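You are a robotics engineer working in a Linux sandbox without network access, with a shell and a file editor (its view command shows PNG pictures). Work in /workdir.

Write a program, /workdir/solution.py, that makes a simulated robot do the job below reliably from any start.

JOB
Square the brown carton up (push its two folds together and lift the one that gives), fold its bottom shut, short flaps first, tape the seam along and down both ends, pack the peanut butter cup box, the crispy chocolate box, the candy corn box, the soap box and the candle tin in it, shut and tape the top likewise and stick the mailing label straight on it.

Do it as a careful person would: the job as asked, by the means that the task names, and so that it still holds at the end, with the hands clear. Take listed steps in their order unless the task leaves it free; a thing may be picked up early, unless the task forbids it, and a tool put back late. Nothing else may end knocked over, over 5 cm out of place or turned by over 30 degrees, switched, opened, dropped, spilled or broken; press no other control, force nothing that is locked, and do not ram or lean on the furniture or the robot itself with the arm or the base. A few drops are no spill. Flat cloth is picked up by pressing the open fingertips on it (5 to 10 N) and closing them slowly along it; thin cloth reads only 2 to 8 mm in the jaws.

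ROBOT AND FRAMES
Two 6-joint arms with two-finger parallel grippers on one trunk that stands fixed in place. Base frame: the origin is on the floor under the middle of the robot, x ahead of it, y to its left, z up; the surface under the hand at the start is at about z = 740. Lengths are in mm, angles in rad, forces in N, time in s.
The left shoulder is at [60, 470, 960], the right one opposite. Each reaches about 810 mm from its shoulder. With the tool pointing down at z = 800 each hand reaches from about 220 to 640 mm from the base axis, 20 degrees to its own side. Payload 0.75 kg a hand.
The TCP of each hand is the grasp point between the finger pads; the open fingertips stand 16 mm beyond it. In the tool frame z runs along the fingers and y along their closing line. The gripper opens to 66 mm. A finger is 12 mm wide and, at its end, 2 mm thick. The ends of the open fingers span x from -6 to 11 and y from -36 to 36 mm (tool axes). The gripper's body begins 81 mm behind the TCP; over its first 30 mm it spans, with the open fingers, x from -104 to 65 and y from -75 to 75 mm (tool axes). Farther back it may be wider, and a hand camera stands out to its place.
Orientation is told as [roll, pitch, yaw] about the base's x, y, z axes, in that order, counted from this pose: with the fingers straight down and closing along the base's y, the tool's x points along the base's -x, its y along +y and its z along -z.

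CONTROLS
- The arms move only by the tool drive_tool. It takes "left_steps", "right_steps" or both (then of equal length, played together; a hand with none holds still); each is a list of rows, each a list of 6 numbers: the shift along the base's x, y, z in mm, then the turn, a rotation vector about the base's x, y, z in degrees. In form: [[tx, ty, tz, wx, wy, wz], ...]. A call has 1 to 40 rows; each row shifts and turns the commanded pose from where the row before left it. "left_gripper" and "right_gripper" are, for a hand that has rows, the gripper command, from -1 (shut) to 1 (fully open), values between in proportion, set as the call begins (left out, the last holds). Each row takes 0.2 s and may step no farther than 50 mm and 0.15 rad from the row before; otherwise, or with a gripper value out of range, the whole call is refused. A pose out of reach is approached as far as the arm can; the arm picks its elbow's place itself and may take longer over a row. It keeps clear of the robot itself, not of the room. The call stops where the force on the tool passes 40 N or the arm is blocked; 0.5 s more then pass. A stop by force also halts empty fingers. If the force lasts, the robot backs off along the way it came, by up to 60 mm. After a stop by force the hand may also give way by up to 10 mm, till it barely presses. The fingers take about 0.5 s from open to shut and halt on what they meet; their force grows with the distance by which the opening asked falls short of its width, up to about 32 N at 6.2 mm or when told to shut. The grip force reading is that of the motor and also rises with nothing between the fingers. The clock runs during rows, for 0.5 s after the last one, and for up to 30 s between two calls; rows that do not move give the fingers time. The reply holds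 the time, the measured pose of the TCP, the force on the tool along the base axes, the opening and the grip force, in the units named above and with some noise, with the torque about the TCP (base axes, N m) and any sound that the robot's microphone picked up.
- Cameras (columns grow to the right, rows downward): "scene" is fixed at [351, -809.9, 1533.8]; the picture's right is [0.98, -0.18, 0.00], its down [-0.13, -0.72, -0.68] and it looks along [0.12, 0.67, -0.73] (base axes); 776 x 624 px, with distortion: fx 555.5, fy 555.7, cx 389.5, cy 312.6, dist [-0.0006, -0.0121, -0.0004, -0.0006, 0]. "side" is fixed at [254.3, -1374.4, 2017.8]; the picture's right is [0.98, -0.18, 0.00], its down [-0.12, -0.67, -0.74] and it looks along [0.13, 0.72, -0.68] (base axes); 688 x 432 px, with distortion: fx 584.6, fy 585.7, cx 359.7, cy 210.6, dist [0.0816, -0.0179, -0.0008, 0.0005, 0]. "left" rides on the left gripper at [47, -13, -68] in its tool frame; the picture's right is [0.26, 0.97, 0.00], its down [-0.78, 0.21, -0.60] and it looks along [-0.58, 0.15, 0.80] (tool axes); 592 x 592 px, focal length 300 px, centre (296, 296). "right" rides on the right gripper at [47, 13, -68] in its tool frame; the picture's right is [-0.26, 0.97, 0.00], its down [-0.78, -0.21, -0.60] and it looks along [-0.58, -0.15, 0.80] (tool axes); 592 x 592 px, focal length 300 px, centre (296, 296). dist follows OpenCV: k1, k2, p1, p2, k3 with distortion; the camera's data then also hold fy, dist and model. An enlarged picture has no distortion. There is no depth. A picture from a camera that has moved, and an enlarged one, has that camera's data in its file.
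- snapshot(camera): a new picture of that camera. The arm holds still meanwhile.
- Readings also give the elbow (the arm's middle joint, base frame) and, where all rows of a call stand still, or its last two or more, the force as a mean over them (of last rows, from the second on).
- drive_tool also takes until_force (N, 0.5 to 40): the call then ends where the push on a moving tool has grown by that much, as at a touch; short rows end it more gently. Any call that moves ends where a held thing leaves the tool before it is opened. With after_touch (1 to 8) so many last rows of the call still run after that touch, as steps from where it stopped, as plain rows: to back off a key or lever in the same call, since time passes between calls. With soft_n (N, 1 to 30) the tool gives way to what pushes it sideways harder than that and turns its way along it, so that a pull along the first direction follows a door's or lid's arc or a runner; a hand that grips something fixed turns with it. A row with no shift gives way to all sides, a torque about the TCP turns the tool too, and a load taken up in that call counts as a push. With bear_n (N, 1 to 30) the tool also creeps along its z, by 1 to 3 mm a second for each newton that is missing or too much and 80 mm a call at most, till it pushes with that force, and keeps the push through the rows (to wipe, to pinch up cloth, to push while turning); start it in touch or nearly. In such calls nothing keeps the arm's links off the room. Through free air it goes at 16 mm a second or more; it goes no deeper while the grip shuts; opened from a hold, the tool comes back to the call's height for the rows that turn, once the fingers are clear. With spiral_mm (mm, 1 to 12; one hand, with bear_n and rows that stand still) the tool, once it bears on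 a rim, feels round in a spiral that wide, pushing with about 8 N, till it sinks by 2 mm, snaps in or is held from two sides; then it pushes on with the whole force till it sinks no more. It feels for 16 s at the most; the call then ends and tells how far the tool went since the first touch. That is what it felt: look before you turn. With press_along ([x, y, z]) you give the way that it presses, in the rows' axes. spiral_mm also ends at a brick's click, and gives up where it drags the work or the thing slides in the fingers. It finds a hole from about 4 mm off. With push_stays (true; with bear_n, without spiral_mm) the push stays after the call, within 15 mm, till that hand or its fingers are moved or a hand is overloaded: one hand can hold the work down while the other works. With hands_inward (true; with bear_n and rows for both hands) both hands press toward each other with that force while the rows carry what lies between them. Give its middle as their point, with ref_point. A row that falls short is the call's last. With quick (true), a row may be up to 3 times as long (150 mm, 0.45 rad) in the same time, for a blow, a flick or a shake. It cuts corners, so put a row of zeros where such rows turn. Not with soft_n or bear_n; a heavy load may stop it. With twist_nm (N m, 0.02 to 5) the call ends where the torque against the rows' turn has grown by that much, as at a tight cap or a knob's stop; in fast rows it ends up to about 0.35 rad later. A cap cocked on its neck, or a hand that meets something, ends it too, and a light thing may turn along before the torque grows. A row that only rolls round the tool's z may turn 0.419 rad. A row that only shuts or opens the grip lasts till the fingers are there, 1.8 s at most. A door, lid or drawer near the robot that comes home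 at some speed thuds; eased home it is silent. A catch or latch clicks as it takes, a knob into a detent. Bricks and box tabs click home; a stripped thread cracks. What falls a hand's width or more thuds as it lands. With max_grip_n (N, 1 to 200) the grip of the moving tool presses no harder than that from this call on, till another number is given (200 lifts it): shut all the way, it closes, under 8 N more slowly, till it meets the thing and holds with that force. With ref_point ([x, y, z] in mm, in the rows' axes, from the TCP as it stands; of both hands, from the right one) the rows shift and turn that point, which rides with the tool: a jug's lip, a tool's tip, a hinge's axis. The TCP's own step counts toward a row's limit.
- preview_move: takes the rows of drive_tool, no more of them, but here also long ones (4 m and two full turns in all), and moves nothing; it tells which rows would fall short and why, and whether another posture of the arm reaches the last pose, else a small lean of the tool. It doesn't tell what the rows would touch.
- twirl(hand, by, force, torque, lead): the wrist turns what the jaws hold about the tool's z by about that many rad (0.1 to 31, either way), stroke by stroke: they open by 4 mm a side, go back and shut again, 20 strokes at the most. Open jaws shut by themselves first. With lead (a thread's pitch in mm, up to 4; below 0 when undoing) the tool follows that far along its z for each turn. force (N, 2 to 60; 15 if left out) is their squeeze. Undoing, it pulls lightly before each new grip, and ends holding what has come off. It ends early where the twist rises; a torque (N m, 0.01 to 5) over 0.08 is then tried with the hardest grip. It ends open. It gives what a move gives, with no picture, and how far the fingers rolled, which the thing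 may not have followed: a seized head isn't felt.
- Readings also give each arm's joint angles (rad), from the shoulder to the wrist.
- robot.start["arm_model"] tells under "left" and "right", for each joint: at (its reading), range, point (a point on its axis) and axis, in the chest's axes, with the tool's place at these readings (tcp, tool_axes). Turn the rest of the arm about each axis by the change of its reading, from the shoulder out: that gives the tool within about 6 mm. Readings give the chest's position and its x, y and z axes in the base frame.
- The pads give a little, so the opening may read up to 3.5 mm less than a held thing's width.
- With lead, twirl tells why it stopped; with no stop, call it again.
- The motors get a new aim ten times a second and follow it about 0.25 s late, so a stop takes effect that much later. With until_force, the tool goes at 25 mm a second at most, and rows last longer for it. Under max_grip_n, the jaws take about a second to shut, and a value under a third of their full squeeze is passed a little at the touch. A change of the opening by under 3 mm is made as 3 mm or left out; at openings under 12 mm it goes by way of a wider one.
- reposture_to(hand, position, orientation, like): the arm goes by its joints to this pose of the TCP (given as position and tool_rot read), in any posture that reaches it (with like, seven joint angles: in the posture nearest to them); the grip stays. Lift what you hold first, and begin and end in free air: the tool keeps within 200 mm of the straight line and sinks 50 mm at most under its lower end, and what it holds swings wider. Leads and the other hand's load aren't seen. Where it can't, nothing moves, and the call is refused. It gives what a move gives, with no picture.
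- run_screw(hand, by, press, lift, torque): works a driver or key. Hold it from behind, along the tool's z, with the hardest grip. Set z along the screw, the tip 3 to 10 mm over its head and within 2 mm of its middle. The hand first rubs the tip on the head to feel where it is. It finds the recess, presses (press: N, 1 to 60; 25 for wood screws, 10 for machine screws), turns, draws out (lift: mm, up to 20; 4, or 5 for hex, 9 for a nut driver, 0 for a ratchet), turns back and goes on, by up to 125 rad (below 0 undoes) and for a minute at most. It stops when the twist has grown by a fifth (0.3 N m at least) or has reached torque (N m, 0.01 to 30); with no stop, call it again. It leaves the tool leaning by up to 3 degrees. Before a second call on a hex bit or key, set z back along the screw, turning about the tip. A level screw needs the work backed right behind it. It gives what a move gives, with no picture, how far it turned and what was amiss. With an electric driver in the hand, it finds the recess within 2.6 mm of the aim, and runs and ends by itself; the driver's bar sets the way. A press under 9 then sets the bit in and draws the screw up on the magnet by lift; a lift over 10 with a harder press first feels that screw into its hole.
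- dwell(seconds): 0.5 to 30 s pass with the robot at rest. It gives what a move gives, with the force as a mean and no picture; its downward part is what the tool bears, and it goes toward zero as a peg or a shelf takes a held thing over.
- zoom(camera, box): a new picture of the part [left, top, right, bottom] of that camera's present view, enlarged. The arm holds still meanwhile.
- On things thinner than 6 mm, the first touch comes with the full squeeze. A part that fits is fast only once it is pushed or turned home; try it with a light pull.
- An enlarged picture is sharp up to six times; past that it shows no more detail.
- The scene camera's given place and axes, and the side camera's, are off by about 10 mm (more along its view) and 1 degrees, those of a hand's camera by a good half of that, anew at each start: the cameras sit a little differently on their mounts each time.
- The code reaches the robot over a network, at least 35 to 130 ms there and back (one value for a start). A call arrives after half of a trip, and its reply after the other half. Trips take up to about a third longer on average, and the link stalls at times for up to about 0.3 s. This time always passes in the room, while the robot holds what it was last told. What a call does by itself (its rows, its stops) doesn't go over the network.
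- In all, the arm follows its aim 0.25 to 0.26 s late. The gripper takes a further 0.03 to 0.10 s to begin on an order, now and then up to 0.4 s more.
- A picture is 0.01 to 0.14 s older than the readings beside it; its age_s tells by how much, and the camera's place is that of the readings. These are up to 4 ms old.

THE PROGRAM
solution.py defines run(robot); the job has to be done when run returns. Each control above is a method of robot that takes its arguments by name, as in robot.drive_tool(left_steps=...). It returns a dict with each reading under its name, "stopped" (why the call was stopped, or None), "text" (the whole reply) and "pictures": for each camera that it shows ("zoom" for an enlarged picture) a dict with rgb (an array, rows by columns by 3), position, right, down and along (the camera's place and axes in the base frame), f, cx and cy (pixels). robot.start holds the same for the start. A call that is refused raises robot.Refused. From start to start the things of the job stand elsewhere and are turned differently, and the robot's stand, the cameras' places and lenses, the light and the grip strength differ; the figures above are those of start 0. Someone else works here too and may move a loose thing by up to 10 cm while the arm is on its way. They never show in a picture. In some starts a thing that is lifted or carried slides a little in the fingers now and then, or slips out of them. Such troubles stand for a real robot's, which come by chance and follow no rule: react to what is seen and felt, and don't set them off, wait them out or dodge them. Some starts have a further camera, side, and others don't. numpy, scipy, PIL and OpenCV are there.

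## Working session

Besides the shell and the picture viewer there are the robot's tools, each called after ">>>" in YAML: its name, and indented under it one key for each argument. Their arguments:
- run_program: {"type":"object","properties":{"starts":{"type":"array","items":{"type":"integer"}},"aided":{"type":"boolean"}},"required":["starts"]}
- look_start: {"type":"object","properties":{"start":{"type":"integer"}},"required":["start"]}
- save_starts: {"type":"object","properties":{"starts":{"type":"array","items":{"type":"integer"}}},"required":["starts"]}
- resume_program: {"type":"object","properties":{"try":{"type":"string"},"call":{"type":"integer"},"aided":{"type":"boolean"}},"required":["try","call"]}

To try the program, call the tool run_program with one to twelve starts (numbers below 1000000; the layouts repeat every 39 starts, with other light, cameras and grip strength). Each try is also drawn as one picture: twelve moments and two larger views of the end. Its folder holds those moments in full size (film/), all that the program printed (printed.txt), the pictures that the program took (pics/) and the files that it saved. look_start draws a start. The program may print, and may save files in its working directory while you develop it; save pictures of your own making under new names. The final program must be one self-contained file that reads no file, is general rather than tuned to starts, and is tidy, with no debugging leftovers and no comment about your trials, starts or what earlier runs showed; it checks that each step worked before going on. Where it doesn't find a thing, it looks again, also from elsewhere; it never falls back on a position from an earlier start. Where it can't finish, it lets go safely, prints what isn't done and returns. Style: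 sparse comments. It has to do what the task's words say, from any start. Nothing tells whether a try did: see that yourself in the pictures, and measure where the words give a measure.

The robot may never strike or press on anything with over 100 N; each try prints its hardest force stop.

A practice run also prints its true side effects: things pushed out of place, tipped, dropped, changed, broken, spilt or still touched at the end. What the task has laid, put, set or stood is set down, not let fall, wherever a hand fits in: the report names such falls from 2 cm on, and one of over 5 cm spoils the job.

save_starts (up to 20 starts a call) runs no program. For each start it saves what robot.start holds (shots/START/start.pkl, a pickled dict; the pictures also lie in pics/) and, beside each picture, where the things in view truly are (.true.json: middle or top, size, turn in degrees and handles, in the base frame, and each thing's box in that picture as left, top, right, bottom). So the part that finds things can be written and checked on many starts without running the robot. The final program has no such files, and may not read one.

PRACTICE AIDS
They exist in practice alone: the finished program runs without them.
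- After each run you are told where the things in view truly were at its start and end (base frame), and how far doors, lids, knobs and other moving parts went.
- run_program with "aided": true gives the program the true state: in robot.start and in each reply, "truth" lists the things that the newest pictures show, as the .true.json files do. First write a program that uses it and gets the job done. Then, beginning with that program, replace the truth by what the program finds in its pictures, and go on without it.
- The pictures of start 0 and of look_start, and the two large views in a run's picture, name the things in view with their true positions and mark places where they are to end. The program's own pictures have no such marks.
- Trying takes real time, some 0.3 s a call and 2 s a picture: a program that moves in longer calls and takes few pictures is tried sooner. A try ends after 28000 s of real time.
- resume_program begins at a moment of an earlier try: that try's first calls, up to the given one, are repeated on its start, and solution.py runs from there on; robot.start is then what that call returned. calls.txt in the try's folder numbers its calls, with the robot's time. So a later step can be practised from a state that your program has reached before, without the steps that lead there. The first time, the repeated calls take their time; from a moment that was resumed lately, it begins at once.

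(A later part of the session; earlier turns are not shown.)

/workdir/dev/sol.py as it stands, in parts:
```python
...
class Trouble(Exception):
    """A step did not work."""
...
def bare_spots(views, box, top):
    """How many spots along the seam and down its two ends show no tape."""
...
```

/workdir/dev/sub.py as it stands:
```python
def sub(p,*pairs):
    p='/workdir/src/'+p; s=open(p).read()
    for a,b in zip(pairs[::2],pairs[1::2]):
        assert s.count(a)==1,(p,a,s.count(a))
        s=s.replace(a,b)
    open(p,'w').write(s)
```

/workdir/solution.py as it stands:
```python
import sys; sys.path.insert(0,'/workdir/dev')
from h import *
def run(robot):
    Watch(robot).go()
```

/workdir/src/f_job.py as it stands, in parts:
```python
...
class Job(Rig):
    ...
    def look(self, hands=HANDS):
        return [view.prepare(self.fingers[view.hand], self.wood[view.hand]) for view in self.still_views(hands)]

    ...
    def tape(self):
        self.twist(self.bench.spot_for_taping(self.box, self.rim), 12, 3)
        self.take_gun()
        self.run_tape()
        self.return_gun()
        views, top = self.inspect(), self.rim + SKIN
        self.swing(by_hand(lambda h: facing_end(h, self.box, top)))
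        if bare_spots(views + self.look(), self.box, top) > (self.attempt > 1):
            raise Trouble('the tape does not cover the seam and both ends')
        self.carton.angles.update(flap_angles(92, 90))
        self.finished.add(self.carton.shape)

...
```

```bash
cd /workdir; grep -n -A22 "^def tape_track" src/*.py; sed -n 296,372p src/f_job.py
```

```text
6:- Card: bottom taped turned over, tape ~50mm down ends, label lengthwise on one half of top (76x114)
7-- gun lies on its side, handle to robot, roller at far end, blade on +y side; label overhangs feeder 35mm toward the robot at z=821
8-- rows are rounded to 0.1mm/0.01deg by the robot -> round myself. tracking xy +-1.5mm, z +-5mm (q2 deadband 10-20 mrad). snapshot replies have no readings.
9-- true pose = FK(q + const offsets per start) (J4 3-4deg, J1/J5/J6 1-2deg) + hand cam mount err (3mm, .5deg): residual 0.5mm/0.1deg unloaded (dev/sfm.py, dev/fitarm.py) => self-calibrate per start w/ SIFT BA
10-- gripper = ALOHA2: triangular fingers, rail y+-58, D405 block on -x side (to -104), stick cam on +x side (to 65)
11-- dev/bot.py: Bot (calibrated go/follow/look/peek/status, resume via states/), calibrate() 12 pics works. dev/off.py offline helpers (loadcal, ortho)
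12-- nominal (start 16/24/29/30): table near edge x~265, y -575..600; card front edge x~745, y -190..215; tool board y<-255; start 16 has best scene view; run 007_start16 call 19 = calibrated
--
19:- leaning grasp (31deg, gx=-186) pivots 8deg more; gun holds fine when rolling w/ 15N. NO tape comes out on the flat carton (any force/lean) -> probably only on erected seam. wrist singularity q5~0 near right tool d=(.5,.6,-.6)
20-- PLAN: square(+hold 135) -> 2-hand press turn to upside-down, yaw psi~65 (long axis t=(-.9,.42)) -> short flaps overfold -> long flaps -> left straddles seam, right tapes far-right(A) to near-left(B) -> 180 flip on long walls -> pack -> same top -> label. outer 247x177, long flap pivot w=51, short 47
21-- platform top z~833, edge x~200, post x~-170. Taping reach best with tool ⟂ handle (beta 90), FLIPPED tool (stick cam on roller side, q6~-2.8 at grasp), psi 45..60, q5<0 branch (cross singularity with wrist high). Erect gun conically with roller end on board (no pivot)
22-- square() works w/ left pressing on top from 81 to 135 (019_start16 call 42 = free tube 94deg at (458,72) yaw 2). dev/steps.py; `python3 dev/mock.py` = dry kinematic run of solution.py
23-- arms very soft sideways (0.3N/mm): use force feed-forward q+=J^T F/K (poses may carry 3rd element F). 8mm overtravel clamp failed to lift
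24-- WORKS: turn bottom-up by pinching both short flaps (steps.pinch, tau 28, x=380 at reach limit): 023_start16 call 63 = standing on top flaps, centre (378,0,876)
25-- short flaps: short_arc works; 7s at 128deg -> rest 76 (024_start16 call 77). rail +-75 only clears long flaps by 10mm. stale settle bias gives 10mm errors
--
--
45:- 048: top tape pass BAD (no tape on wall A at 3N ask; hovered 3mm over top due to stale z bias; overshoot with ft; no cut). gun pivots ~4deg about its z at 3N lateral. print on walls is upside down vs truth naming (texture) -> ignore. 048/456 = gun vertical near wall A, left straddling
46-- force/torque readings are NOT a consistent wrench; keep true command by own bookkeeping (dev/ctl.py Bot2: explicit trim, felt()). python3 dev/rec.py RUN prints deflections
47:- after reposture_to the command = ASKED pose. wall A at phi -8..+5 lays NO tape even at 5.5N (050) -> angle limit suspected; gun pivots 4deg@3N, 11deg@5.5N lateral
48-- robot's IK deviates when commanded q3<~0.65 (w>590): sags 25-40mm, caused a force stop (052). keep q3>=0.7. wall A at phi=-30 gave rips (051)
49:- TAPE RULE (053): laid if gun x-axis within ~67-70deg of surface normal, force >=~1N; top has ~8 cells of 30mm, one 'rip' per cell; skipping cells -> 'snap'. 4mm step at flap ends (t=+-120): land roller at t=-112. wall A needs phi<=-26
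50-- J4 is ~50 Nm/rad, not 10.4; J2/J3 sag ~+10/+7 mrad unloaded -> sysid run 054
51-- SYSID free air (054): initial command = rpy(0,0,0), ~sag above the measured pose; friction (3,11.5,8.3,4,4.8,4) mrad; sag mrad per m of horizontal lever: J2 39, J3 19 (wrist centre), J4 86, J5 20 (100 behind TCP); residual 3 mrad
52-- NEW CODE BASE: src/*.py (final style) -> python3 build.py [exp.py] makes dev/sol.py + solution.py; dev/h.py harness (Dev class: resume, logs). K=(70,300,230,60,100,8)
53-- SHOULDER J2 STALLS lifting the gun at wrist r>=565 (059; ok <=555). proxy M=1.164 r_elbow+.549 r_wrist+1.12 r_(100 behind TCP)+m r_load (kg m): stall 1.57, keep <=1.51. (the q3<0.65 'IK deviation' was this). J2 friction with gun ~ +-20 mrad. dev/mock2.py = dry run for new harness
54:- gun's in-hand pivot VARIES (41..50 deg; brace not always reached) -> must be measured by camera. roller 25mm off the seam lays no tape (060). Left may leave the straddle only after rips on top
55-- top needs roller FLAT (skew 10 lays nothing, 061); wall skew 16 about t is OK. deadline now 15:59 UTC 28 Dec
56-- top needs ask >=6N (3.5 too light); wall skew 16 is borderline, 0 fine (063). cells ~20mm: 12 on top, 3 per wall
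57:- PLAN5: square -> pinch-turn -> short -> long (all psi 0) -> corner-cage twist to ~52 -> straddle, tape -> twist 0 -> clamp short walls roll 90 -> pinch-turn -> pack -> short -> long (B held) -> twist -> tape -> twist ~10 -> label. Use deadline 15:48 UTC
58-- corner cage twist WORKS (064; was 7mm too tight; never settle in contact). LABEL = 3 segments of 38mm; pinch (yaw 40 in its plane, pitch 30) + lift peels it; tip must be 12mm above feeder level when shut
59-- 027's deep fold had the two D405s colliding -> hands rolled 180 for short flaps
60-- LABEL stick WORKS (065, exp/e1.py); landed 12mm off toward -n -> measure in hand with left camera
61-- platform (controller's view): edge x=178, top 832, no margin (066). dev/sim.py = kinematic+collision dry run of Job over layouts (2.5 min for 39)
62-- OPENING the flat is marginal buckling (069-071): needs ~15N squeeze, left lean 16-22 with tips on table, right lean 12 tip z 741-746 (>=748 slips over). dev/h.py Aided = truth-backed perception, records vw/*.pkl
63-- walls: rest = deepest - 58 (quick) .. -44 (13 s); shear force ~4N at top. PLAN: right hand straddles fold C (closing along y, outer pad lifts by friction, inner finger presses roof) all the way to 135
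--
72:- 087 full tape step OK but wall B only 2 rips: gun twists 5deg in the pads (backlash, roller +11 t, -11 z) eating the feed-forward; roll touches top edge if roller >75 deep (088)
73-- 089: blade cuts at TRUE lean <=41 on wall B (twist 6deg) -> hand lean 52, cut at 40
74-- 090: roller JAMS on the top edge of wall B if pressed at <=8mm below top and pushed down -> dab cell 1, hop to -26. wall cells end at -19, -39
75-- 092: wall B OK with dab+hop at lean 50
76-- 093: steps 7-10 OK on start 16 (calls 169 taped,191 side,204 upright,325 packed,338 top short); step 11 pushed the carton; wall B only 2 cells
77-- 097: step 11 OK (push at t=74, ff 3.5N); call 374 = top long flaps folded
78-- 098: steps 12-14 OK on start 16 (call 384 twisted, 454 taped, 486 labelled); wall A had 2 snaps at the first cell
--
85:- 103 (67,75,68,82,57,52 aided): all six failed (square reach, tape passes, gun slips, twist blocked)
86-- gun twist in pads = 4.3 deg per mm of extra opening; true roller is LOWER by 0.86*d (wall B), 0.54*d (wall A). one skipped cell is bridged with one rip. on the top, depth>52 hits the bottom seam's cell (rSr)
87-- reply text 'X hand out of reach' => command changed silently (resync by reposture); a stop resets BOTH hands; D405 hits the board when returning a pivoted gun -> return with the plain grasp
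88-- ./lg RUN [pattern] = filtered log (NEVER cat raw logs). 105 (67,75,68,82,57,52): 67 square blocked at full stretch; wall B first dab at depth 12 -> 'roller left track' (68,82,57); 57 tin out of reach + gun drop
89-- 106: dropped gun's handle lay by the feeder, finger hit its lip -> slide gun home w/ vertical grasp, opening 50. J2 stall limit varies 1.50-1.57 per start; pivot 10 costs +0.06 M; yaw lag of twist 3deg costs +0.05
90-- 107: drag vector in square_up, gun slide-home, picking(), search line slide; pictures at stretch>=603 are up to 6deg off (cause unknown)
91-- 108: the label swing (J4 -1.7 -> 1.3) dipped 100 mm and the label swept the gun; swings now keep their height
--
src/e_plan.py:24:def tape_track(top):
src/e_plan.py-25-    """Up one end, along the seam and down the other end: the roller's t and z, the handle's lean, the rips heard."""
src/e_plan.py-26-    wall, z = HALF_T + SKIN + ROLLER, top + ROLLER
src/e_plan.py-27-    return ([(-wall, top - drop, lean, rips) for rips, (drop, lean) in enumerate([(46, -7), (29, -6), (10, -3)], 1)],
src/e_plan.py-28-            [(t, z, np.interp(t, [-106, -55, 114], [4, 15, 36]), (t + 132) // 20)
src/e_plan.py-29-             for t in (-106, -83, -55, -20, 15, 50, 80, 114)],
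src/e_plan.py-30-            [(wall, top - drop, lean, rips) for rips, (drop, lean) in enumerate([(12, 46), (31, 48), (48, 48)], 1)])
src/e_plan.py-31-
src/e_plan.py-32-
src/e_plan.py-33-def room_needed(carton):
src/e_plan.py-34-    """The rectangles that the carton and the hands at it take up."""
src/e_plan.py-35-    if carton.shape in RIM:
src/e_plan.py-36-        return [(carton.place, np.add(FOOTPRINT, 45))]
src/e_plan.py-37-    return [(carton.place.moved(45), (HALF_OPEN + 45, HALF_FLAT)), (carton.place, (30, HALF_FLAT + 110))]
src/e_plan.py-38-
src/e_plan.py-39-
src/e_plan.py-40-class Bench:
src/e_plan.py-41-    """What is known of the table and of the things on it."""
src/e_plan.py-42-
src/e_plan.py-43-    def __init__(self, edge, boards, gun, label, treats):
src/e_plan.py-44-        self.edge, self.boards, self.gun, self.label, self.treats = edge, boards, gun, label, treats
src/e_plan.py-45-
src/e_plan.py-46-    def treat_outlines(self, but=None):
            self.rise(['left'])
        else:
            self.approach({'right': long('right', first['right'], out=28)}, right_gripper=-1)
            self.move({'right': [long('right', angle, press=angle / 22) for angle in angles]}, speed=8)
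        self.approach({'left': long('left', first['left'], out=28)}, left_gripper=-1)
        angles = steps(first['left'], 90, 5)
        self.move({'left': [long('left', angle) for angle in angles],
                   'right': [long('right', 90, press=4, side=0.6 * balance(angle)) for angle in angles]}, speed=8)
        self.hold_long_flaps(t)

    def hold_long_flaps(self, t):
        box, rim = self.box, self.rim
        self.move(by_hand(lambda h: on_long_flap(h, box, rim, 90, press=2, t=t)))
        self.wait(10)
        self.move(both(lambda h, angle: on_long_flap(h, box, rim, angle, 6, t=t), steps(90, 40, 10)))
        self.inspect()

    # ------------------------------------------------------------ taping

    def spot_gun(self):
        self.bench.gun = found(self.look(['right']), gun_model(), self.bench.gun, 130, 45, 'tape gun')
        return self.bench.gun

    def reach_for_gun(self):
        """Comes down over the handle, looking from two heights; tells whether it can be taken where it lies."""
        if self.attempt:
            self.bench.gun = self.seek('right', 'tape gun', gun_model(), self.bench.gun, 90, 180)
        if self.bench.room_to_take(self.bench.gun, self.gun_home):
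            self.swing({'right': Grasp().lying(self.bench.gun, 150)}, right_gripper=1)
            gun = self.spot_gun()
            for _ in range(3):
                if self.bench.room_to_take(gun, self.gun_home):
                    self.move({'right': Grasp().lying(gun, 60)})
                    self.settle(['right'])
                    if gun.near(gun := self.spot_gun(), 8, 4):
                        return True
        return False

    def slide_gun_home(self):
        """Takes the gun's handle from straight above and draws it back to its place, the head sliding."""
        self.rise(['right'])
        self.approach({'right': on_handle(self.bench.gun, 75)}, right_gripper=1)
        gun, home = self.spot_gun(), self.gun_home
        self.move({'right': [on_handle(gun, 75), on_handle(gun)]}, speed=8, right_gripper=0.5)
        self.grip(['right'], 0, 5, max_grip_n=200)
        self.move({'right': [on_handle(gun.toward(home, share), 10) for share in (0, 0.5, 1)] + [on_handle(home, 2)]},
                  speed=6, turn=2)
        self.bench.gun = home
        self.grip(['right'], 50, 3)
        self.rise(['right'])

    def take_gun(self):
        if not self.reach_for_gun():
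            self.slide_gun_home()
            if not self.reach_for_gun():
                raise Trouble('there is no room to take the tape gun')
        right, plain, gun = self.arms['right'], Grasp(), self.bench.gun
        self.move({'right': plain.lying(gun, 40)}, speed=12, right_gripper=0.5)
        self.move({'right': plain.lying(gun, 10)}, speed=8)
        self.settle(['right'])
        self.move({'right': plain.lying(gun)}, speed=4)
        self.grip(['right'], 0, 5, max_grip_n=200)
        if not 17 < right.opening < 31:
            raise Trouble('the handle of the tape gun is not in the hand')
        self.grasp = Grasp(4)
        right.loads = self.grasp.loads
        self.move({'right': [plain.lying(gun, above) for above in (25, 60, 100, 150)]}, speed=10)

    def return_gun(self):
        right, grasp, plain, home, top = self.arms['right'], self.grasp, Grasp(), self.gun_home, self.rim + SKIN
        t, z = self.box.local(right.goal.at(grasp.roller))[1:]
        seated = right.point is not TIP
        if seated:
            way = [(t + 12 * np.sign(t), z + 18, np.interp(t, [-136, 136], [-10, 35]))]
            self.move({'right': grasp.rolling(self.box, *way[0])}, speed=6)
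            self.withdraw('left')
            if t > -110:
```

```bash
cd /workdir && grep -n -A26 "^def bare_spots" src/*.py | cut -d- -f2- | cut -c1-150; cat build.py
```

```text
src/e2_finding.py:99:def bare_spots(views, box, top):
100-    """How many spots along the seam and down its two ends show no tape."""
101-    spots = [(Z, t, top) for t in range(-110, 111, 20)]
102-    spots += [(s * Y, s * (HALF_T + SKIN), top - drop) for s in (1, -1) for drop in (12, 30, 48)]
103-
104-    def redness(view, outward, t, z):
105-        points = box.world(vec([[-10, t, z], [0, t, z], [10, t, z]]))
106-        facing = unit(view.eye.p - points[0, 1]) @ box.R @ outward > 0.25
107-        return facing * np.median(sample(view.tints, view.project(points) / 2)[..., 0])
108-    return sum(max(redness(view, *spot) for view in views) < 0.24 for spot in spots)
"""build.py final | build.py <experiment file>"""
import sys,glob,shutil
src=''.join(open(f).read() for f in sorted(glob.glob('/workdir/src/*.py')))
open('/workdir/dev/sol.py','w').write(src)
if len(sys.argv)>1:
    if sys.argv[1]=='final': open('/workdir/solution.py','w').write(src)
    else: open('/workdir/solution.py','w').write("import sys; sys.path.insert(0,'/workdir/dev')\nfrom h import *\n"+open(sys.argv[1]).read())
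```

```bash
cd /workdir && cat > dev/_e.py <<'EOF'
from sub import sub
sub('f_job.py', """        if bare_spots(views + self.look(), self.box, top) > (self.attempt > 1):
            raise Trouble('the tape does not cover the seam and both ends')
""", """        bare = bare_spots(views + self.look(), self.box, top)
        if bare > (self.attempt > 1):
            raise Trouble('the tape does not cover the seam and both ends')
        if bare:
            print('One spot along the seam or its ends still shows no tape.')
""")
EOF
./py dev/_e.py; python3 build.py final; awk 'length>120' solution.py | wc -l; wc -l solution.py; cp solution.py v/final_v7.py; cp -r src src_bak_0910; grep -n "#" solution.py | grep -v "# ---" | cut -c1-160; grep -n -E "open\(|pickle|truth|/workdir|import " solution.py; python3 -m pyflakes solution.py 2>&1 | head
```

```text
0
2020 solution.py
448:# Logarithms of red to green, blue to green and brightness, each less that of the table.
2:import collections
3:import contextlib
4:import copy
5:import functools
6:import itertools
8:import cv2
9:import numpy as np
10:from scipy.optimize import least_squares, minimize
11:from scipy.spatial.transform import Rotation
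python3.13: No module named pyflakes
```

>>> run_program:
  starts: [208,209,210,211,212,213,214,215,216,217,218,219]

```text
start 208: the program ran to its end; ended at 1151 s after 572 calls; force stops 0; side effects: none; picture: runs/131_start208/film.png
truly, at the start (base frame, mm): brown carton middle [471.0, 28.0, 742.0], turned -100.0 degrees; peanut butter cup box middle [692.0, 447.0, 760.0], turned 12.0 degrees; brown carton inside top [427.0, 36.0, 829.0], turned -100.0 degrees; crispy chocolate box middle [711.0, 356.0, 759.0], turned 14.0 degrees; candy corn box middle [560.0, 419.0, 761.0], turned 9.0 degrees; soap box middle [584.0, 329.0, 761.0], turned 12.0 degrees; candle tin middle [485.0, 347.0, 764.0], turned -78.0 degrees; mailing label middle [476.0, -486.0, 821.0], turned -82.0 degrees; brown carton back bottom flap middle [351.0, -124.0, 752.0], turned to 0.0 degrees (shut 90.0, open 0.0); brown carton front bottom flap middle [379.0, 44.0, 742.0], turned to 0.0 degrees (shut 90.0, open 0.0); brown carton right bottom flap middle [349.0, -159.0, 745.0], turned to -0.0 degrees (shut 90.0, open 0.0); brown carton left bottom flap middle [388.0, 78.0, 749.0], turned to 0.0 degrees (shut 90.0, open 0.0); brown carton back wall middle [443.0, -139.0, 752.0], turned to 178.0 degrees (shut 90.0, open 0.0); brown carton right wall middle [437.0, -174.0, 745.0], turned to 2.0 degrees (shut 90.0, open 0.0); brown carton left wall middle [477.0, 63.0, 749.0], turned to 2.0 degrees (shut 90.0, open 0.0); brown carton back top flap middle [536.0, -155.0, 752.0], turned to -0.1 degrees (shut 90.0, open 0.0)
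truly, at the end (base frame, mm): brown carton middle [437.0, 57.0, 792.0], turned -31.0 degrees; peanut butter cup box middle [350.0, -42.0, 761.0], turned -30.0 degrees; brown carton inside top [392.0, -18.0, 748.0], turned -31.0 degrees; crispy chocolate box middle [377.0, 32.0, 760.0], turned -30.0 degrees; candy corn box middle [378.0, 36.0, 788.0], turned -29.0 degrees; soap box middle [325.0, -14.0, 792.0], turned -31.0 degrees; candle tin middle [381.0, -49.0, 791.0], turned -91.0 degrees; mailing label middle [383.0, -59.0, 845.0], turned 60.0 degrees; brown carton back top flap middle [375.0, -59.0, 843.0], turned to 90.2 degrees (shut 90.0, open 0.0); brown carton left top flap middle [328.0, 22.0, 839.0], turned to 89.9 degrees (shut 90.0, open 0.0); brown carton front top flap middle [415.0, 19.0, 843.0], turned to 90.1 degrees (shut 90.0, open 0.0); brown carton back wall middle [353.0, -96.0, 792.0], turned to 92.2 degrees (shut 90.0, open 0.0); brown carton right top flap middle [462.0, -61.0, 836.0], turned to 94.5 degrees (shut 90.0, open 0.0); brown carton left wall middle [290.0, 43.0, 792.0], turned to 87.8 degrees (shut 90.0, open 0.0); brown carton right wall middle [500.0, -82.0, 792.0], turned to 87.8 degrees (shut 90.0, open 0.0); brown carton left bottom flap middle [328.0, 22.0, 745.0], turned to 89.7 degrees (shut 90.0, open 0.0)
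truly, parts that move: brown carton back bottom flap turns from 90 (shut) to 0 (open) degrees: 0 at the start, 0 to 90.4 on the way, 90 at the end; brown carton front bottom flap turns from 90 (shut) to 0 (open) degrees: 0 at the start, 0 to 90.4 on the way, 90 at the end; brown carton right bottom flap turns from 90 (shut) to 0 (open) degrees: -0 at the start, -0.5 to 156.5 on the way, 90.9 at the end; brown carton left bottom flap turns from 90 (shut) to 0 (open) degrees: 0 at the start, -0.4 to 154.8 on the way, 89.7 at the end; brown carton back wall turns from 90 (shut) to 0 (open) degrees: 178 at the start, 45 to 178 on the way, 92.2 at the end; brown carton right wall turns from 90 (shut) to 0 (open) degrees: 2 at the start, 2 to 135 on the way, 87.8 at the end; brown carton left wall turns from 90 (shut) to 0 (open) degrees: 2 at the start, 2 to 135 on the way, 87.8 at the end; brown carton back top flap turns from 90 (shut) to 0 (open) degrees: -0.1 at the start, -0.6 to 90.3 on the way, 90.2 at the end
The label is 0.7 degrees off straight.
The job is done.

start 209: the program ran to its end; ended at 1091 s after 568 calls; force stops 0; side effects: none; picture: runs/131_start209/film.png
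truly, at the start (base frame, mm): brown carton middle [387.0, 50.0, 742.0], turned -81.0 degrees; peanut butter cup box middle [363.0, 371.0, 760.0], turned 170.0 degrees; brown carton inside top [343.0, 42.0, 828.0], turned -81.0 degrees; crispy chocolate box middle [380.0, 462.0, 759.0], turned 172.0 degrees; candy corn box middle [496.0, 347.0, 761.0], turned 167.0 degrees; soap box middle [508.0, 439.0, 761.0], turned 170.0 degrees; candle tin middle [592.0, 385.0, 764.0], turned 80.0 degrees; mailing label middle [461.0, -484.0, 821.0], turned -95.0 degrees; treat board middle [465.0, 398.0, 743.0], turned 80.0 degrees; brown carton back bottom flap middle [323.0, -133.0, 752.0], turned to 0.0 degrees (shut 90.0, open 0.0); brown carton front bottom flap middle [295.0, 34.0, 742.0], turned to 0.0 degrees (shut 90.0, open 0.0); brown carton left bottom flap middle [293.0, 69.0, 749.0], turned to 0.0 degrees (shut 90.0, open 0.0); brown carton right bottom flap middle [332.0, -167.0, 745.0], turned to -0.0 degrees (shut 90.0, open 0.0); brown carton back wall middle [415.0, -118.0, 752.0], turned to 178.0 degrees (shut 90.0, open 0.0); brown carton left wall middle [382.0, 84.0, 749.0], turned to 2.0 degrees (shut 90.0, open 0.0); brown carton right wall middle [421.0, -153.0, 745.0], turned to 2.0 degrees (shut 90.0, open 0.0)
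truly, at the end (base frame, mm): brown carton middle [438.0, 51.0, 792.0], turned -32.0 degrees; peanut butter cup box middle [352.0, -46.0, 760.0], turned 151.0 degrees; brown carton inside top [392.0, -23.0, 748.0], turned -32.0 degrees; crispy chocolate box middle [377.0, 29.0, 760.0], turned 149.0 degrees; candy corn box middle [385.0, 29.0, 788.0], turned 149.0 degrees; soap box middle [322.0, -15.0, 792.0], turned 148.0 degrees; candle tin middle [383.0, -52.0, 791.0], turned 55.0 degrees; mailing label middle [378.0, -58.0, 845.0], turned 58.0 degrees; brown carton back top flap middle [375.0, -63.0, 843.0], turned to 90.2 degrees (shut 90.0, open 0.0); brown carton left top flap middle [329.0, 18.0, 839.0], turned to 89.9 degrees (shut 90.0, open 0.0); brown carton front top flap middle [415.0, 15.0, 843.0], turned to 90.2 degrees (shut 90.0, open 0.0); brown carton back wall middle [352.0, -100.0, 792.0], turned to 92.2 degrees (shut 90.0, open 0.0); brown carton right top flap middle [461.0, -67.0, 836.0], turned to 94.4 degrees (shut 90.0, open 0.0); brown carton left wall middle [291.0, 39.0, 792.0], turned to 87.8 degrees (shut 90.0, open 0.0); brown carton right wall middle [499.0, -88.0, 792.0], turned to 87.8 degrees (shut 90.0, open 0.0); brown carton left bottom flap middle [329.0, 18.0, 745.0], turned to 89.7 degrees (shut 90.0, open 0.0)
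truly, parts that move: brown carton back bottom flap turns from 90 (shut) to 0 (open) degrees: 0 at the start, 0 to 90.5 on the way, 90 at the end; brown carton front bottom flap turns from 90 (shut) to 0 (open) degrees: 0 at the start, 0 to 90.6 on the way, 90 at the end; brown carton left bottom flap turns from 90 (shut) to 0 (open) degrees: 0 at the start, -0.2 to 155.5 on the way, 89.7 at the end; brown carton right bottom flap turns from 90 (shut) to 0 (open) degrees: -0 at the start, -0.3 to 156.3 on the way, 90.7 at the end; brown carton back wall turns from 90 (shut) to 0 (open) degrees: 178 at the start, 45 to 178 on the way, 92.2 at the end; brown carton left wall turns from 90 (shut) to 0 (open) degrees: 2 at the start, 2 to 135 on the way, 87.8 at the end; brown carton right wall turns from 90 (shut) to 0 (open) degrees: 2 at the start, 2 to 135 on the way, 87.8 at the end; brown carton left top flap turns from 90 (shut) to 0 (open) degrees: 0 at the start, -0.8 to 102.7 on the way, 89.9 at the end
Trying to square the carton up: the fold does not give
The label is 0.0 degrees off straight.
The job is done.

start 210: the program ran to its end; ended at 1156 s after 573 calls; force stops 0; side effects: none; picture: runs/131_start210/film.png
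truly, at the start (base frame, mm): brown carton middle [402.0, 103.0, 742.0], turned -76.0 degrees; peanut butter cup box middle [567.0, 371.0, 760.0], turned -87.0 degrees; brown carton inside top [358.0, 92.0, 828.0], turned -76.0 degrees; crispy chocolate box middle [474.0, 366.0, 759.0], turned -85.0 degrees; candy corn box middle [559.0, 506.0, 761.0], turned -90.0 degrees; soap box middle [467.0, 496.0, 761.0], turned -87.0 degrees; candle tin middle [500.0, 591.0, 764.0], turned -177.0 degrees; mailing label middle [474.0, -415.0, 821.0], turned -82.0 degrees; brown carton front bottom flap middle [311.0, 81.0, 742.0], turned to 0.0 degrees (shut 90.0, open 0.0); brown carton back bottom flap middle [350.0, -84.0, 752.0], turned to 0.0 degrees (shut 90.0, open 0.0); brown carton left bottom flap middle [306.0, 116.0, 749.0], turned to 0.0 degrees (shut 90.0, open 0.0); brown carton back wall middle [441.0, -62.0, 752.0], turned to 178.0 degrees (shut 90.0, open 0.0); brown carton left wall middle [394.0, 137.0, 749.0], turned to 2.0 degrees (shut 90.0, open 0.0); brown carton front top flap middle [493.0, 125.0, 742.0], turned to 0.0 degrees (shut 90.0, open 0.0); brown carton back top flap middle [533.0, -40.0, 752.0], turned to 0.0 degrees (shut 90.0, open 0.0); treat board middle [517.0, 463.0, 743.0], turned -177.0 degrees
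truly, at the end (base frame, mm): brown carton middle [435.0, 55.0, 792.0], turned -31.0 degrees; peanut butter cup box middle [346.0, -41.0, 761.0], turned -31.0 degrees; brown carton inside top [391.0, -20.0, 748.0], turned -31.0 degrees; crispy chocolate box middle [377.0, 32.0, 760.0], turned -29.0 degrees; candy corn box middle [371.0, 35.0, 788.0], turned -29.0 degrees; soap box middle [323.0, -16.0, 792.0], turned -31.0 degrees; candle tin middle [382.0, -51.0, 791.0], turned 136.0 degrees; mailing label middle [375.0, -57.0, 845.0], turned 60.0 degrees; brown carton left top flap middle [326.0, 20.0, 839.0], turned to 89.9 degrees (shut 90.0, open 0.0); brown carton back top flap middle [374.0, -60.0, 843.0], turned to 90.2 degrees (shut 90.0, open 0.0); brown carton front top flap middle [413.0, 18.0, 843.0], turned to 90.2 degrees (shut 90.0, open 0.0); brown carton back wall middle [351.0, -97.0, 792.0], turned to 92.2 degrees (shut 90.0, open 0.0); brown carton right top flap middle [460.0, -63.0, 836.0], turned to 94.4 degrees (shut 90.0, open 0.0); brown carton left wall middle [289.0, 41.0, 792.0], turned to 87.8 degrees (shut 90.0, open 0.0); black tape gun middle [453.0, -275.0, 775.0], turned 7.0 degrees; brown carton right wall middle [498.0, -84.0, 792.0], turned to 87.8 degrees (shut 90.0, open 0.0)
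truly, parts that move: brown carton front bottom flap turns from 90 (shut) to 0 (open) degrees: 0 at the start, 0 to 90.5 on the way, 90 at the end; brown carton back bottom flap turns from 90 (shut) to 0 (open) degrees: 0 at the start, 0 to 90.5 on the way, 90 at the end; brown carton left bottom flap turns from 90 (shut) to 0 (open) degrees: 0 at the start, -1.2 to 153.8 on the way, 89.7 at the end; brown carton back wall turns from 90 (shut) to 0 (open) degrees: 178 at the start, 45 to 178 on the way, 92.2 at the end; brown carton left wall turns from 90 (shut) to 0 (open) degrees: 2 at the start, 2 to 135 on the way, 87.8 at the end; brown carton front top flap turns from 90 (shut) to 0 (open) degrees: 0 at the start, 0 to 90.3 on the way, 90.2 at the end; brown carton back top flap turns from 90 (shut) to 0 (open) degrees: 0 at the start, -0.5 to 90.3 on the way, 90.2 at the end; brown carton left top flap turns from 90 (shut) to 0 (open) degrees: 0 at the start, -0.8 to 103.6 on the way, 89.9 at the end
The label is 0.3 degrees off straight.
The job is done.

start 211: the program ran to its end; ended at 1058 s after 538 calls; force stops 0; side effects: none; picture: runs/131_start211/film.png
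truly, at the start (base frame, mm): brown carton middle [439.0, 75.0, 742.0], turned -90.0 degrees; peanut butter cup box middle [611.0, 437.0, 760.0], turned -7.0 degrees; brown carton inside top [394.0, 75.0, 828.0], turned -90.0 degrees; crispy chocolate box middle [601.0, 345.0, 759.0], turned -5.0 degrees; candy corn box middle [477.0, 452.0, 761.0], turned -10.0 degrees; soap box middle [472.0, 359.0, 761.0], turned -7.0 degrees; candle tin middle [384.0, 408.0, 764.0], turned -97.0 degrees; mailing label middle [464.0, -469.0, 821.0], turned -90.0 degrees; brown carton back bottom flap middle [345.0, -95.0, 752.0], turned to 0.0 degrees (shut 90.0, open 0.0); brown carton front bottom flap middle [345.0, 75.0, 742.0], turned to 0.0 degrees (shut 90.0, open 0.0); brown carton left bottom flap middle [349.0, 110.0, 749.0], turned to 0.0 degrees (shut 90.0, open 0.0); brown carton back wall middle [439.0, -95.0, 752.0], turned to 178.0 degrees (shut 90.0, open 0.0); brown carton left wall middle [439.0, 110.0, 749.0], turned to 2.0 degrees (shut 90.0, open 0.0); treat board middle [512.0, 403.0, 743.0], turned -97.0 degrees; brown carton back top flap middle [533.0, -95.0, 752.0], turned to 0.0 degrees (shut 90.0, open 0.0); brown carton front top flap middle [533.0, 75.0, 742.0], turned to 0.0 degrees (shut 90.0, open 0.0)
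truly, at the end (base frame, mm): brown carton middle [437.0, 56.0, 792.0], turned -31.0 degrees; peanut butter cup box middle [348.0, -34.0, 761.0], turned -30.0 degrees; brown carton inside top [392.0, -18.0, 748.0], turned -31.0 degrees; crispy chocolate box middle [377.0, 37.0, 760.0], turned -31.0 degrees; candy corn box middle [379.0, 35.0, 788.0], turned -31.0 degrees; soap box middle [318.0, -14.0, 790.0], turned -30.0 degrees; candle tin middle [378.0, -46.0, 793.0], turned -117.0 degrees; mailing label middle [376.0, -56.0, 845.0], turned 59.0 degrees; brown carton left top flap middle [328.0, 22.0, 839.0], turned to 89.9 degrees (shut 90.0, open 0.0); brown carton back top flap middle [374.0, -59.0, 843.0], turned to 90.2 degrees (shut 90.0, open 0.0); brown carton front top flap middle [414.0, 19.0, 843.0], turned to 90.2 degrees (shut 90.0, open 0.0); brown carton back wall middle [352.0, -96.0, 792.0], turned to 92.2 degrees (shut 90.0, open 0.0); brown carton right top flap middle [461.0, -62.0, 836.0], turned to 94.0 degrees (shut 90.0, open 0.0); brown carton left wall middle [290.0, 44.0, 792.0], turned to 87.8 degrees (shut 90.0, open 0.0); brown carton right wall middle [498.0, -84.0, 792.0], turned to 87.8 degrees (shut 90.0, open 0.0); brown carton left bottom flap middle [328.0, 22.0, 745.0], turned to 89.7 degrees (shut 90.0, open 0.0)
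truly, parts that move: brown carton back bottom flap turns from 90 (shut) to 0 (open) degrees: 0 at the start, 0 to 90.5 on the way, 90 at the end; brown carton front bottom flap turns from 90 (shut) to 0 (open) degrees: 0 at the start, 0 to 90.5 on the way, 90 at the end; brown carton left bottom flap turns from 90 (shut) to 0 (open) degrees: 0 at the start, -0.2 to 156 on the way, 89.7 at the end; brown carton back wall turns from 90 (shut) to 0 (open) degrees: 178 at the start, 45 to 178 on the way, 92.2 at the end; brown carton left wall turns from 90 (shut) to 0 (open) degrees: 2 at the start, 2 to 135 on the way, 87.8 at the end; brown carton back top flap turns from 90 (shut) to 0 (open) degrees: 0 at the start, -0.6 to 90.3 on the way, 90.2 at the end; brown carton front top flap turns from 90 (shut) to 0 (open) degrees: 0 at the start, 0 to 90.3 on the way, 90.2 at the end; brown carton right wall turns from 90 (shut) to 0 (open) degrees: 2 at the start, 2 to 92.4 on the way, 87.8 at the end
The label is 0.3 degrees off straight.
The job is done.

start 212: the program ran to its end; ended at 1167 s after 614 calls; force stops 0; side effects: none; picture: runs/131_start212/film.png
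truly, at the start (base frame, mm): brown carton middle [389.0, 75.0, 742.0], turned -90.0 degrees; peanut butter cup box middle [673.0, 384.0, 760.0], turned -30.0 degrees; brown carton inside top [344.0, 75.0, 828.0], turned -90.0 degrees; crispy chocolate box middle [626.0, 304.0, 759.0], turned -28.0 degrees; candy corn box middle [556.0, 452.0, 761.0], turned -33.0 degrees; soap box middle [514.0, 369.0, 761.0], turned -30.0 degrees; candle tin middle [452.0, 449.0, 764.0], turned -120.0 degrees; mailing label middle [414.0, -469.0, 821.0], turned -90.0 degrees; brown carton back wall middle [389.0, -95.0, 752.0], turned to 178.0 degrees (shut 90.0, open 0.0); brown carton back bottom flap middle [295.0, -95.0, 752.0], turned to 0.0 degrees (shut 90.0, open 0.0); brown carton right wall middle [389.0, -130.0, 745.0], turned to 2.0 degrees (shut 90.0, open 0.0); brown carton right bottom flap middle [299.0, -130.0, 745.0], turned to -0.0 degrees (shut 90.0, open 0.0); brown carton front bottom flap middle [295.0, 75.0, 742.0], turned to 0.0 degrees (shut 90.0, open 0.0); brown carton back top flap middle [483.0, -95.0, 752.0], turned to 0.0 degrees (shut 90.0, open 0.0); brown carton left wall middle [389.0, 110.0, 749.0], turned to 2.0 degrees (shut 90.0, open 0.0); brown carton left bottom flap middle [299.0, 110.0, 749.0], turned to 0.0 degrees (shut 90.0, open 0.0)
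truly, at the end (base frame, mm): brown carton middle [425.0, 70.0, 792.0], turned -29.0 degrees; peanut butter cup box middle [343.0, -23.0, 761.0], turned -28.0 degrees; brown carton inside top [382.0, -5.0, 748.0], turned -29.0 degrees; crispy chocolate box middle [370.0, 47.0, 760.0], turned -30.0 degrees; candy corn box middle [365.0, 48.0, 788.0], turned -28.0 degrees; soap box middle [314.0, -6.0, 792.0], turned -29.0 degrees; candle tin middle [374.0, -38.0, 791.0], turned -146.0 degrees; mailing label middle [367.0, -42.0, 845.0], turned 61.0 degrees; brown carton back top flap middle [366.0, -46.0, 843.0], turned to 90.1 degrees (shut 90.0, open 0.0); brown carton left top flap middle [317.0, 33.0, 839.0], turned to 89.9 degrees (shut 90.0, open 0.0); brown carton front top flap middle [403.0, 33.0, 843.0], turned to 90.2 degrees (shut 90.0, open 0.0); brown carton back wall middle [345.0, -84.0, 792.0], turned to 92.2 degrees (shut 90.0, open 0.0); brown carton right top flap middle [453.0, -47.0, 837.0], turned to 92.6 degrees (shut 90.0, open 0.0); brown carton left wall middle [279.0, 53.0, 792.0], turned to 87.8 degrees (shut 90.0, open 0.0); brown carton right wall middle [491.0, -67.0, 792.0], turned to 87.8 degrees (shut 90.0, open 0.0); black tape gun middle [414.0, -328.0, 775.0], turned -1.0 degrees
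truly, parts that move: brown carton back wall turns from 90 (shut) to 0 (open) degrees: 178 at the start, 45 to 178 on the way, 92.2 at the end; brown carton back bottom flap turns from 90 (shut) to 0 (open) degrees: 0 at the start, 0 to 90.5 on the way, 90 at the end; brown carton right wall turns from 90 (shut) to 0 (open) degrees: 2 at the start, 2 to 135 on the way, 87.8 at the end; brown carton right bottom flap turns from 90 (shut) to 0 (open) degrees: -0 at the start, -0.3 to 155.1 on the way, 89.9 at the end; brown carton front bottom flap turns from 90 (shut) to 0 (open) degrees: 0 at the start, 0 to 90.5 on the way, 90 at the end; brown carton back top flap turns from 90 (shut) to 0 (open) degrees: 0 at the start, -2.2 to 90.3 on the way, 90.1 at the end; brown carton left wall turns from 90 (shut) to 0 (open) degrees: 2 at the start, 2 to 135 on the way, 87.8 at the end; brown carton left bottom flap turns from 90 (shut) to 0 (open) degrees: 0 at the start, -0.3 to 154.8 on the way, 89.7 at the end
Trying to pack the candy corn box: stopped in row 5 (left hand): the held thing left the tool; the commanded pose is now the measured one
The label is 0.0 degrees off straight.
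The job is done.

start 213: the program ran to its end; ended at 1151 s after 598 calls; force stops 0; side effects: none; picture: runs/131_start213/film.png
truly, at the start (base frame, mm): brown carton middle [407.0, 74.0, 742.0], turned -82.0 degrees; peanut butter cup box middle [523.0, 291.0, 760.0], turned 177.0 degrees; brown carton inside top [363.0, 68.0, 828.0], turned -82.0 degrees; crispy chocolate box middle [528.0, 384.0, 759.0], turned 179.0 degrees; candy corn box middle [658.0, 285.0, 761.0], turned 174.0 degrees; soap box middle [657.0, 378.0, 761.0], turned 177.0 degrees; candle tin middle [748.0, 335.0, 764.0], turned 87.0 degrees; mailing label middle [466.0, -458.0, 821.0], turned -84.0 degrees; brown carton back bottom flap middle [338.0, -108.0, 752.0], turned to 0.0 degrees (shut 90.0, open 0.0); brown carton front bottom flap middle [314.0, 61.0, 742.0], turned to 0.0 degrees (shut 90.0, open 0.0); brown carton left bottom flap middle [313.0, 96.0, 749.0], turned to 0.0 degrees (shut 90.0, open 0.0); brown carton right bottom flap middle [347.0, -142.0, 745.0], turned to -0.0 degrees (shut 90.0, open 0.0); treat board middle [620.0, 332.0, 743.0], turned 87.0 degrees; brown carton back wall middle [431.0, -94.0, 752.0], turned to 178.0 degrees (shut 90.0, open 0.0); brown carton left wall middle [402.0, 109.0, 749.0], turned to 2.0 degrees (shut 90.0, open 0.0); brown carton right wall middle [436.0, -129.0, 745.0], turned to 2.0 degrees (shut 90.0, open 0.0)
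truly, at the end (base frame, mm): brown carton middle [437.0, 53.0, 792.0], turned -31.0 degrees; peanut butter cup box middle [352.0, -39.0, 761.0], turned 151.0 degrees; brown carton inside top [393.0, -22.0, 748.0], turned -31.0 degrees; crispy chocolate box middle [381.0, 30.0, 760.0], turned 150.0 degrees; candy corn box middle [377.0, 32.0, 788.0], turned 152.0 degrees; soap box middle [326.0, -17.0, 792.0], turned 149.0 degrees; candle tin middle [382.0, -52.0, 791.0], turned 44.0 degrees; mailing label middle [382.0, -61.0, 845.0], turned 60.0 degrees; brown carton back top flap middle [376.0, -63.0, 843.0], turned to 90.2 degrees (shut 90.0, open 0.0); brown carton left top flap middle [328.0, 18.0, 839.0], turned to 89.9 degrees (shut 90.0, open 0.0); brown carton front top flap middle [415.0, 16.0, 843.0], turned to 90.2 degrees (shut 90.0, open 0.0); brown carton back wall middle [354.0, -100.0, 792.0], turned to 92.2 degrees (shut 90.0, open 0.0); brown carton right top flap middle [462.0, -65.0, 838.0], turned to 91.7 degrees (shut 90.0, open 0.0); brown carton left wall middle [290.0, 38.0, 792.0], turned to 87.8 degrees (shut 90.0, open 0.0); brown carton right wall middle [500.0, -86.0, 792.0], turned to 87.8 degrees (shut 90.0, open 0.0); brown carton left bottom flap middle [328.0, 18.0, 745.0], turned to 89.7 degrees (shut 90.0, open 0.0)
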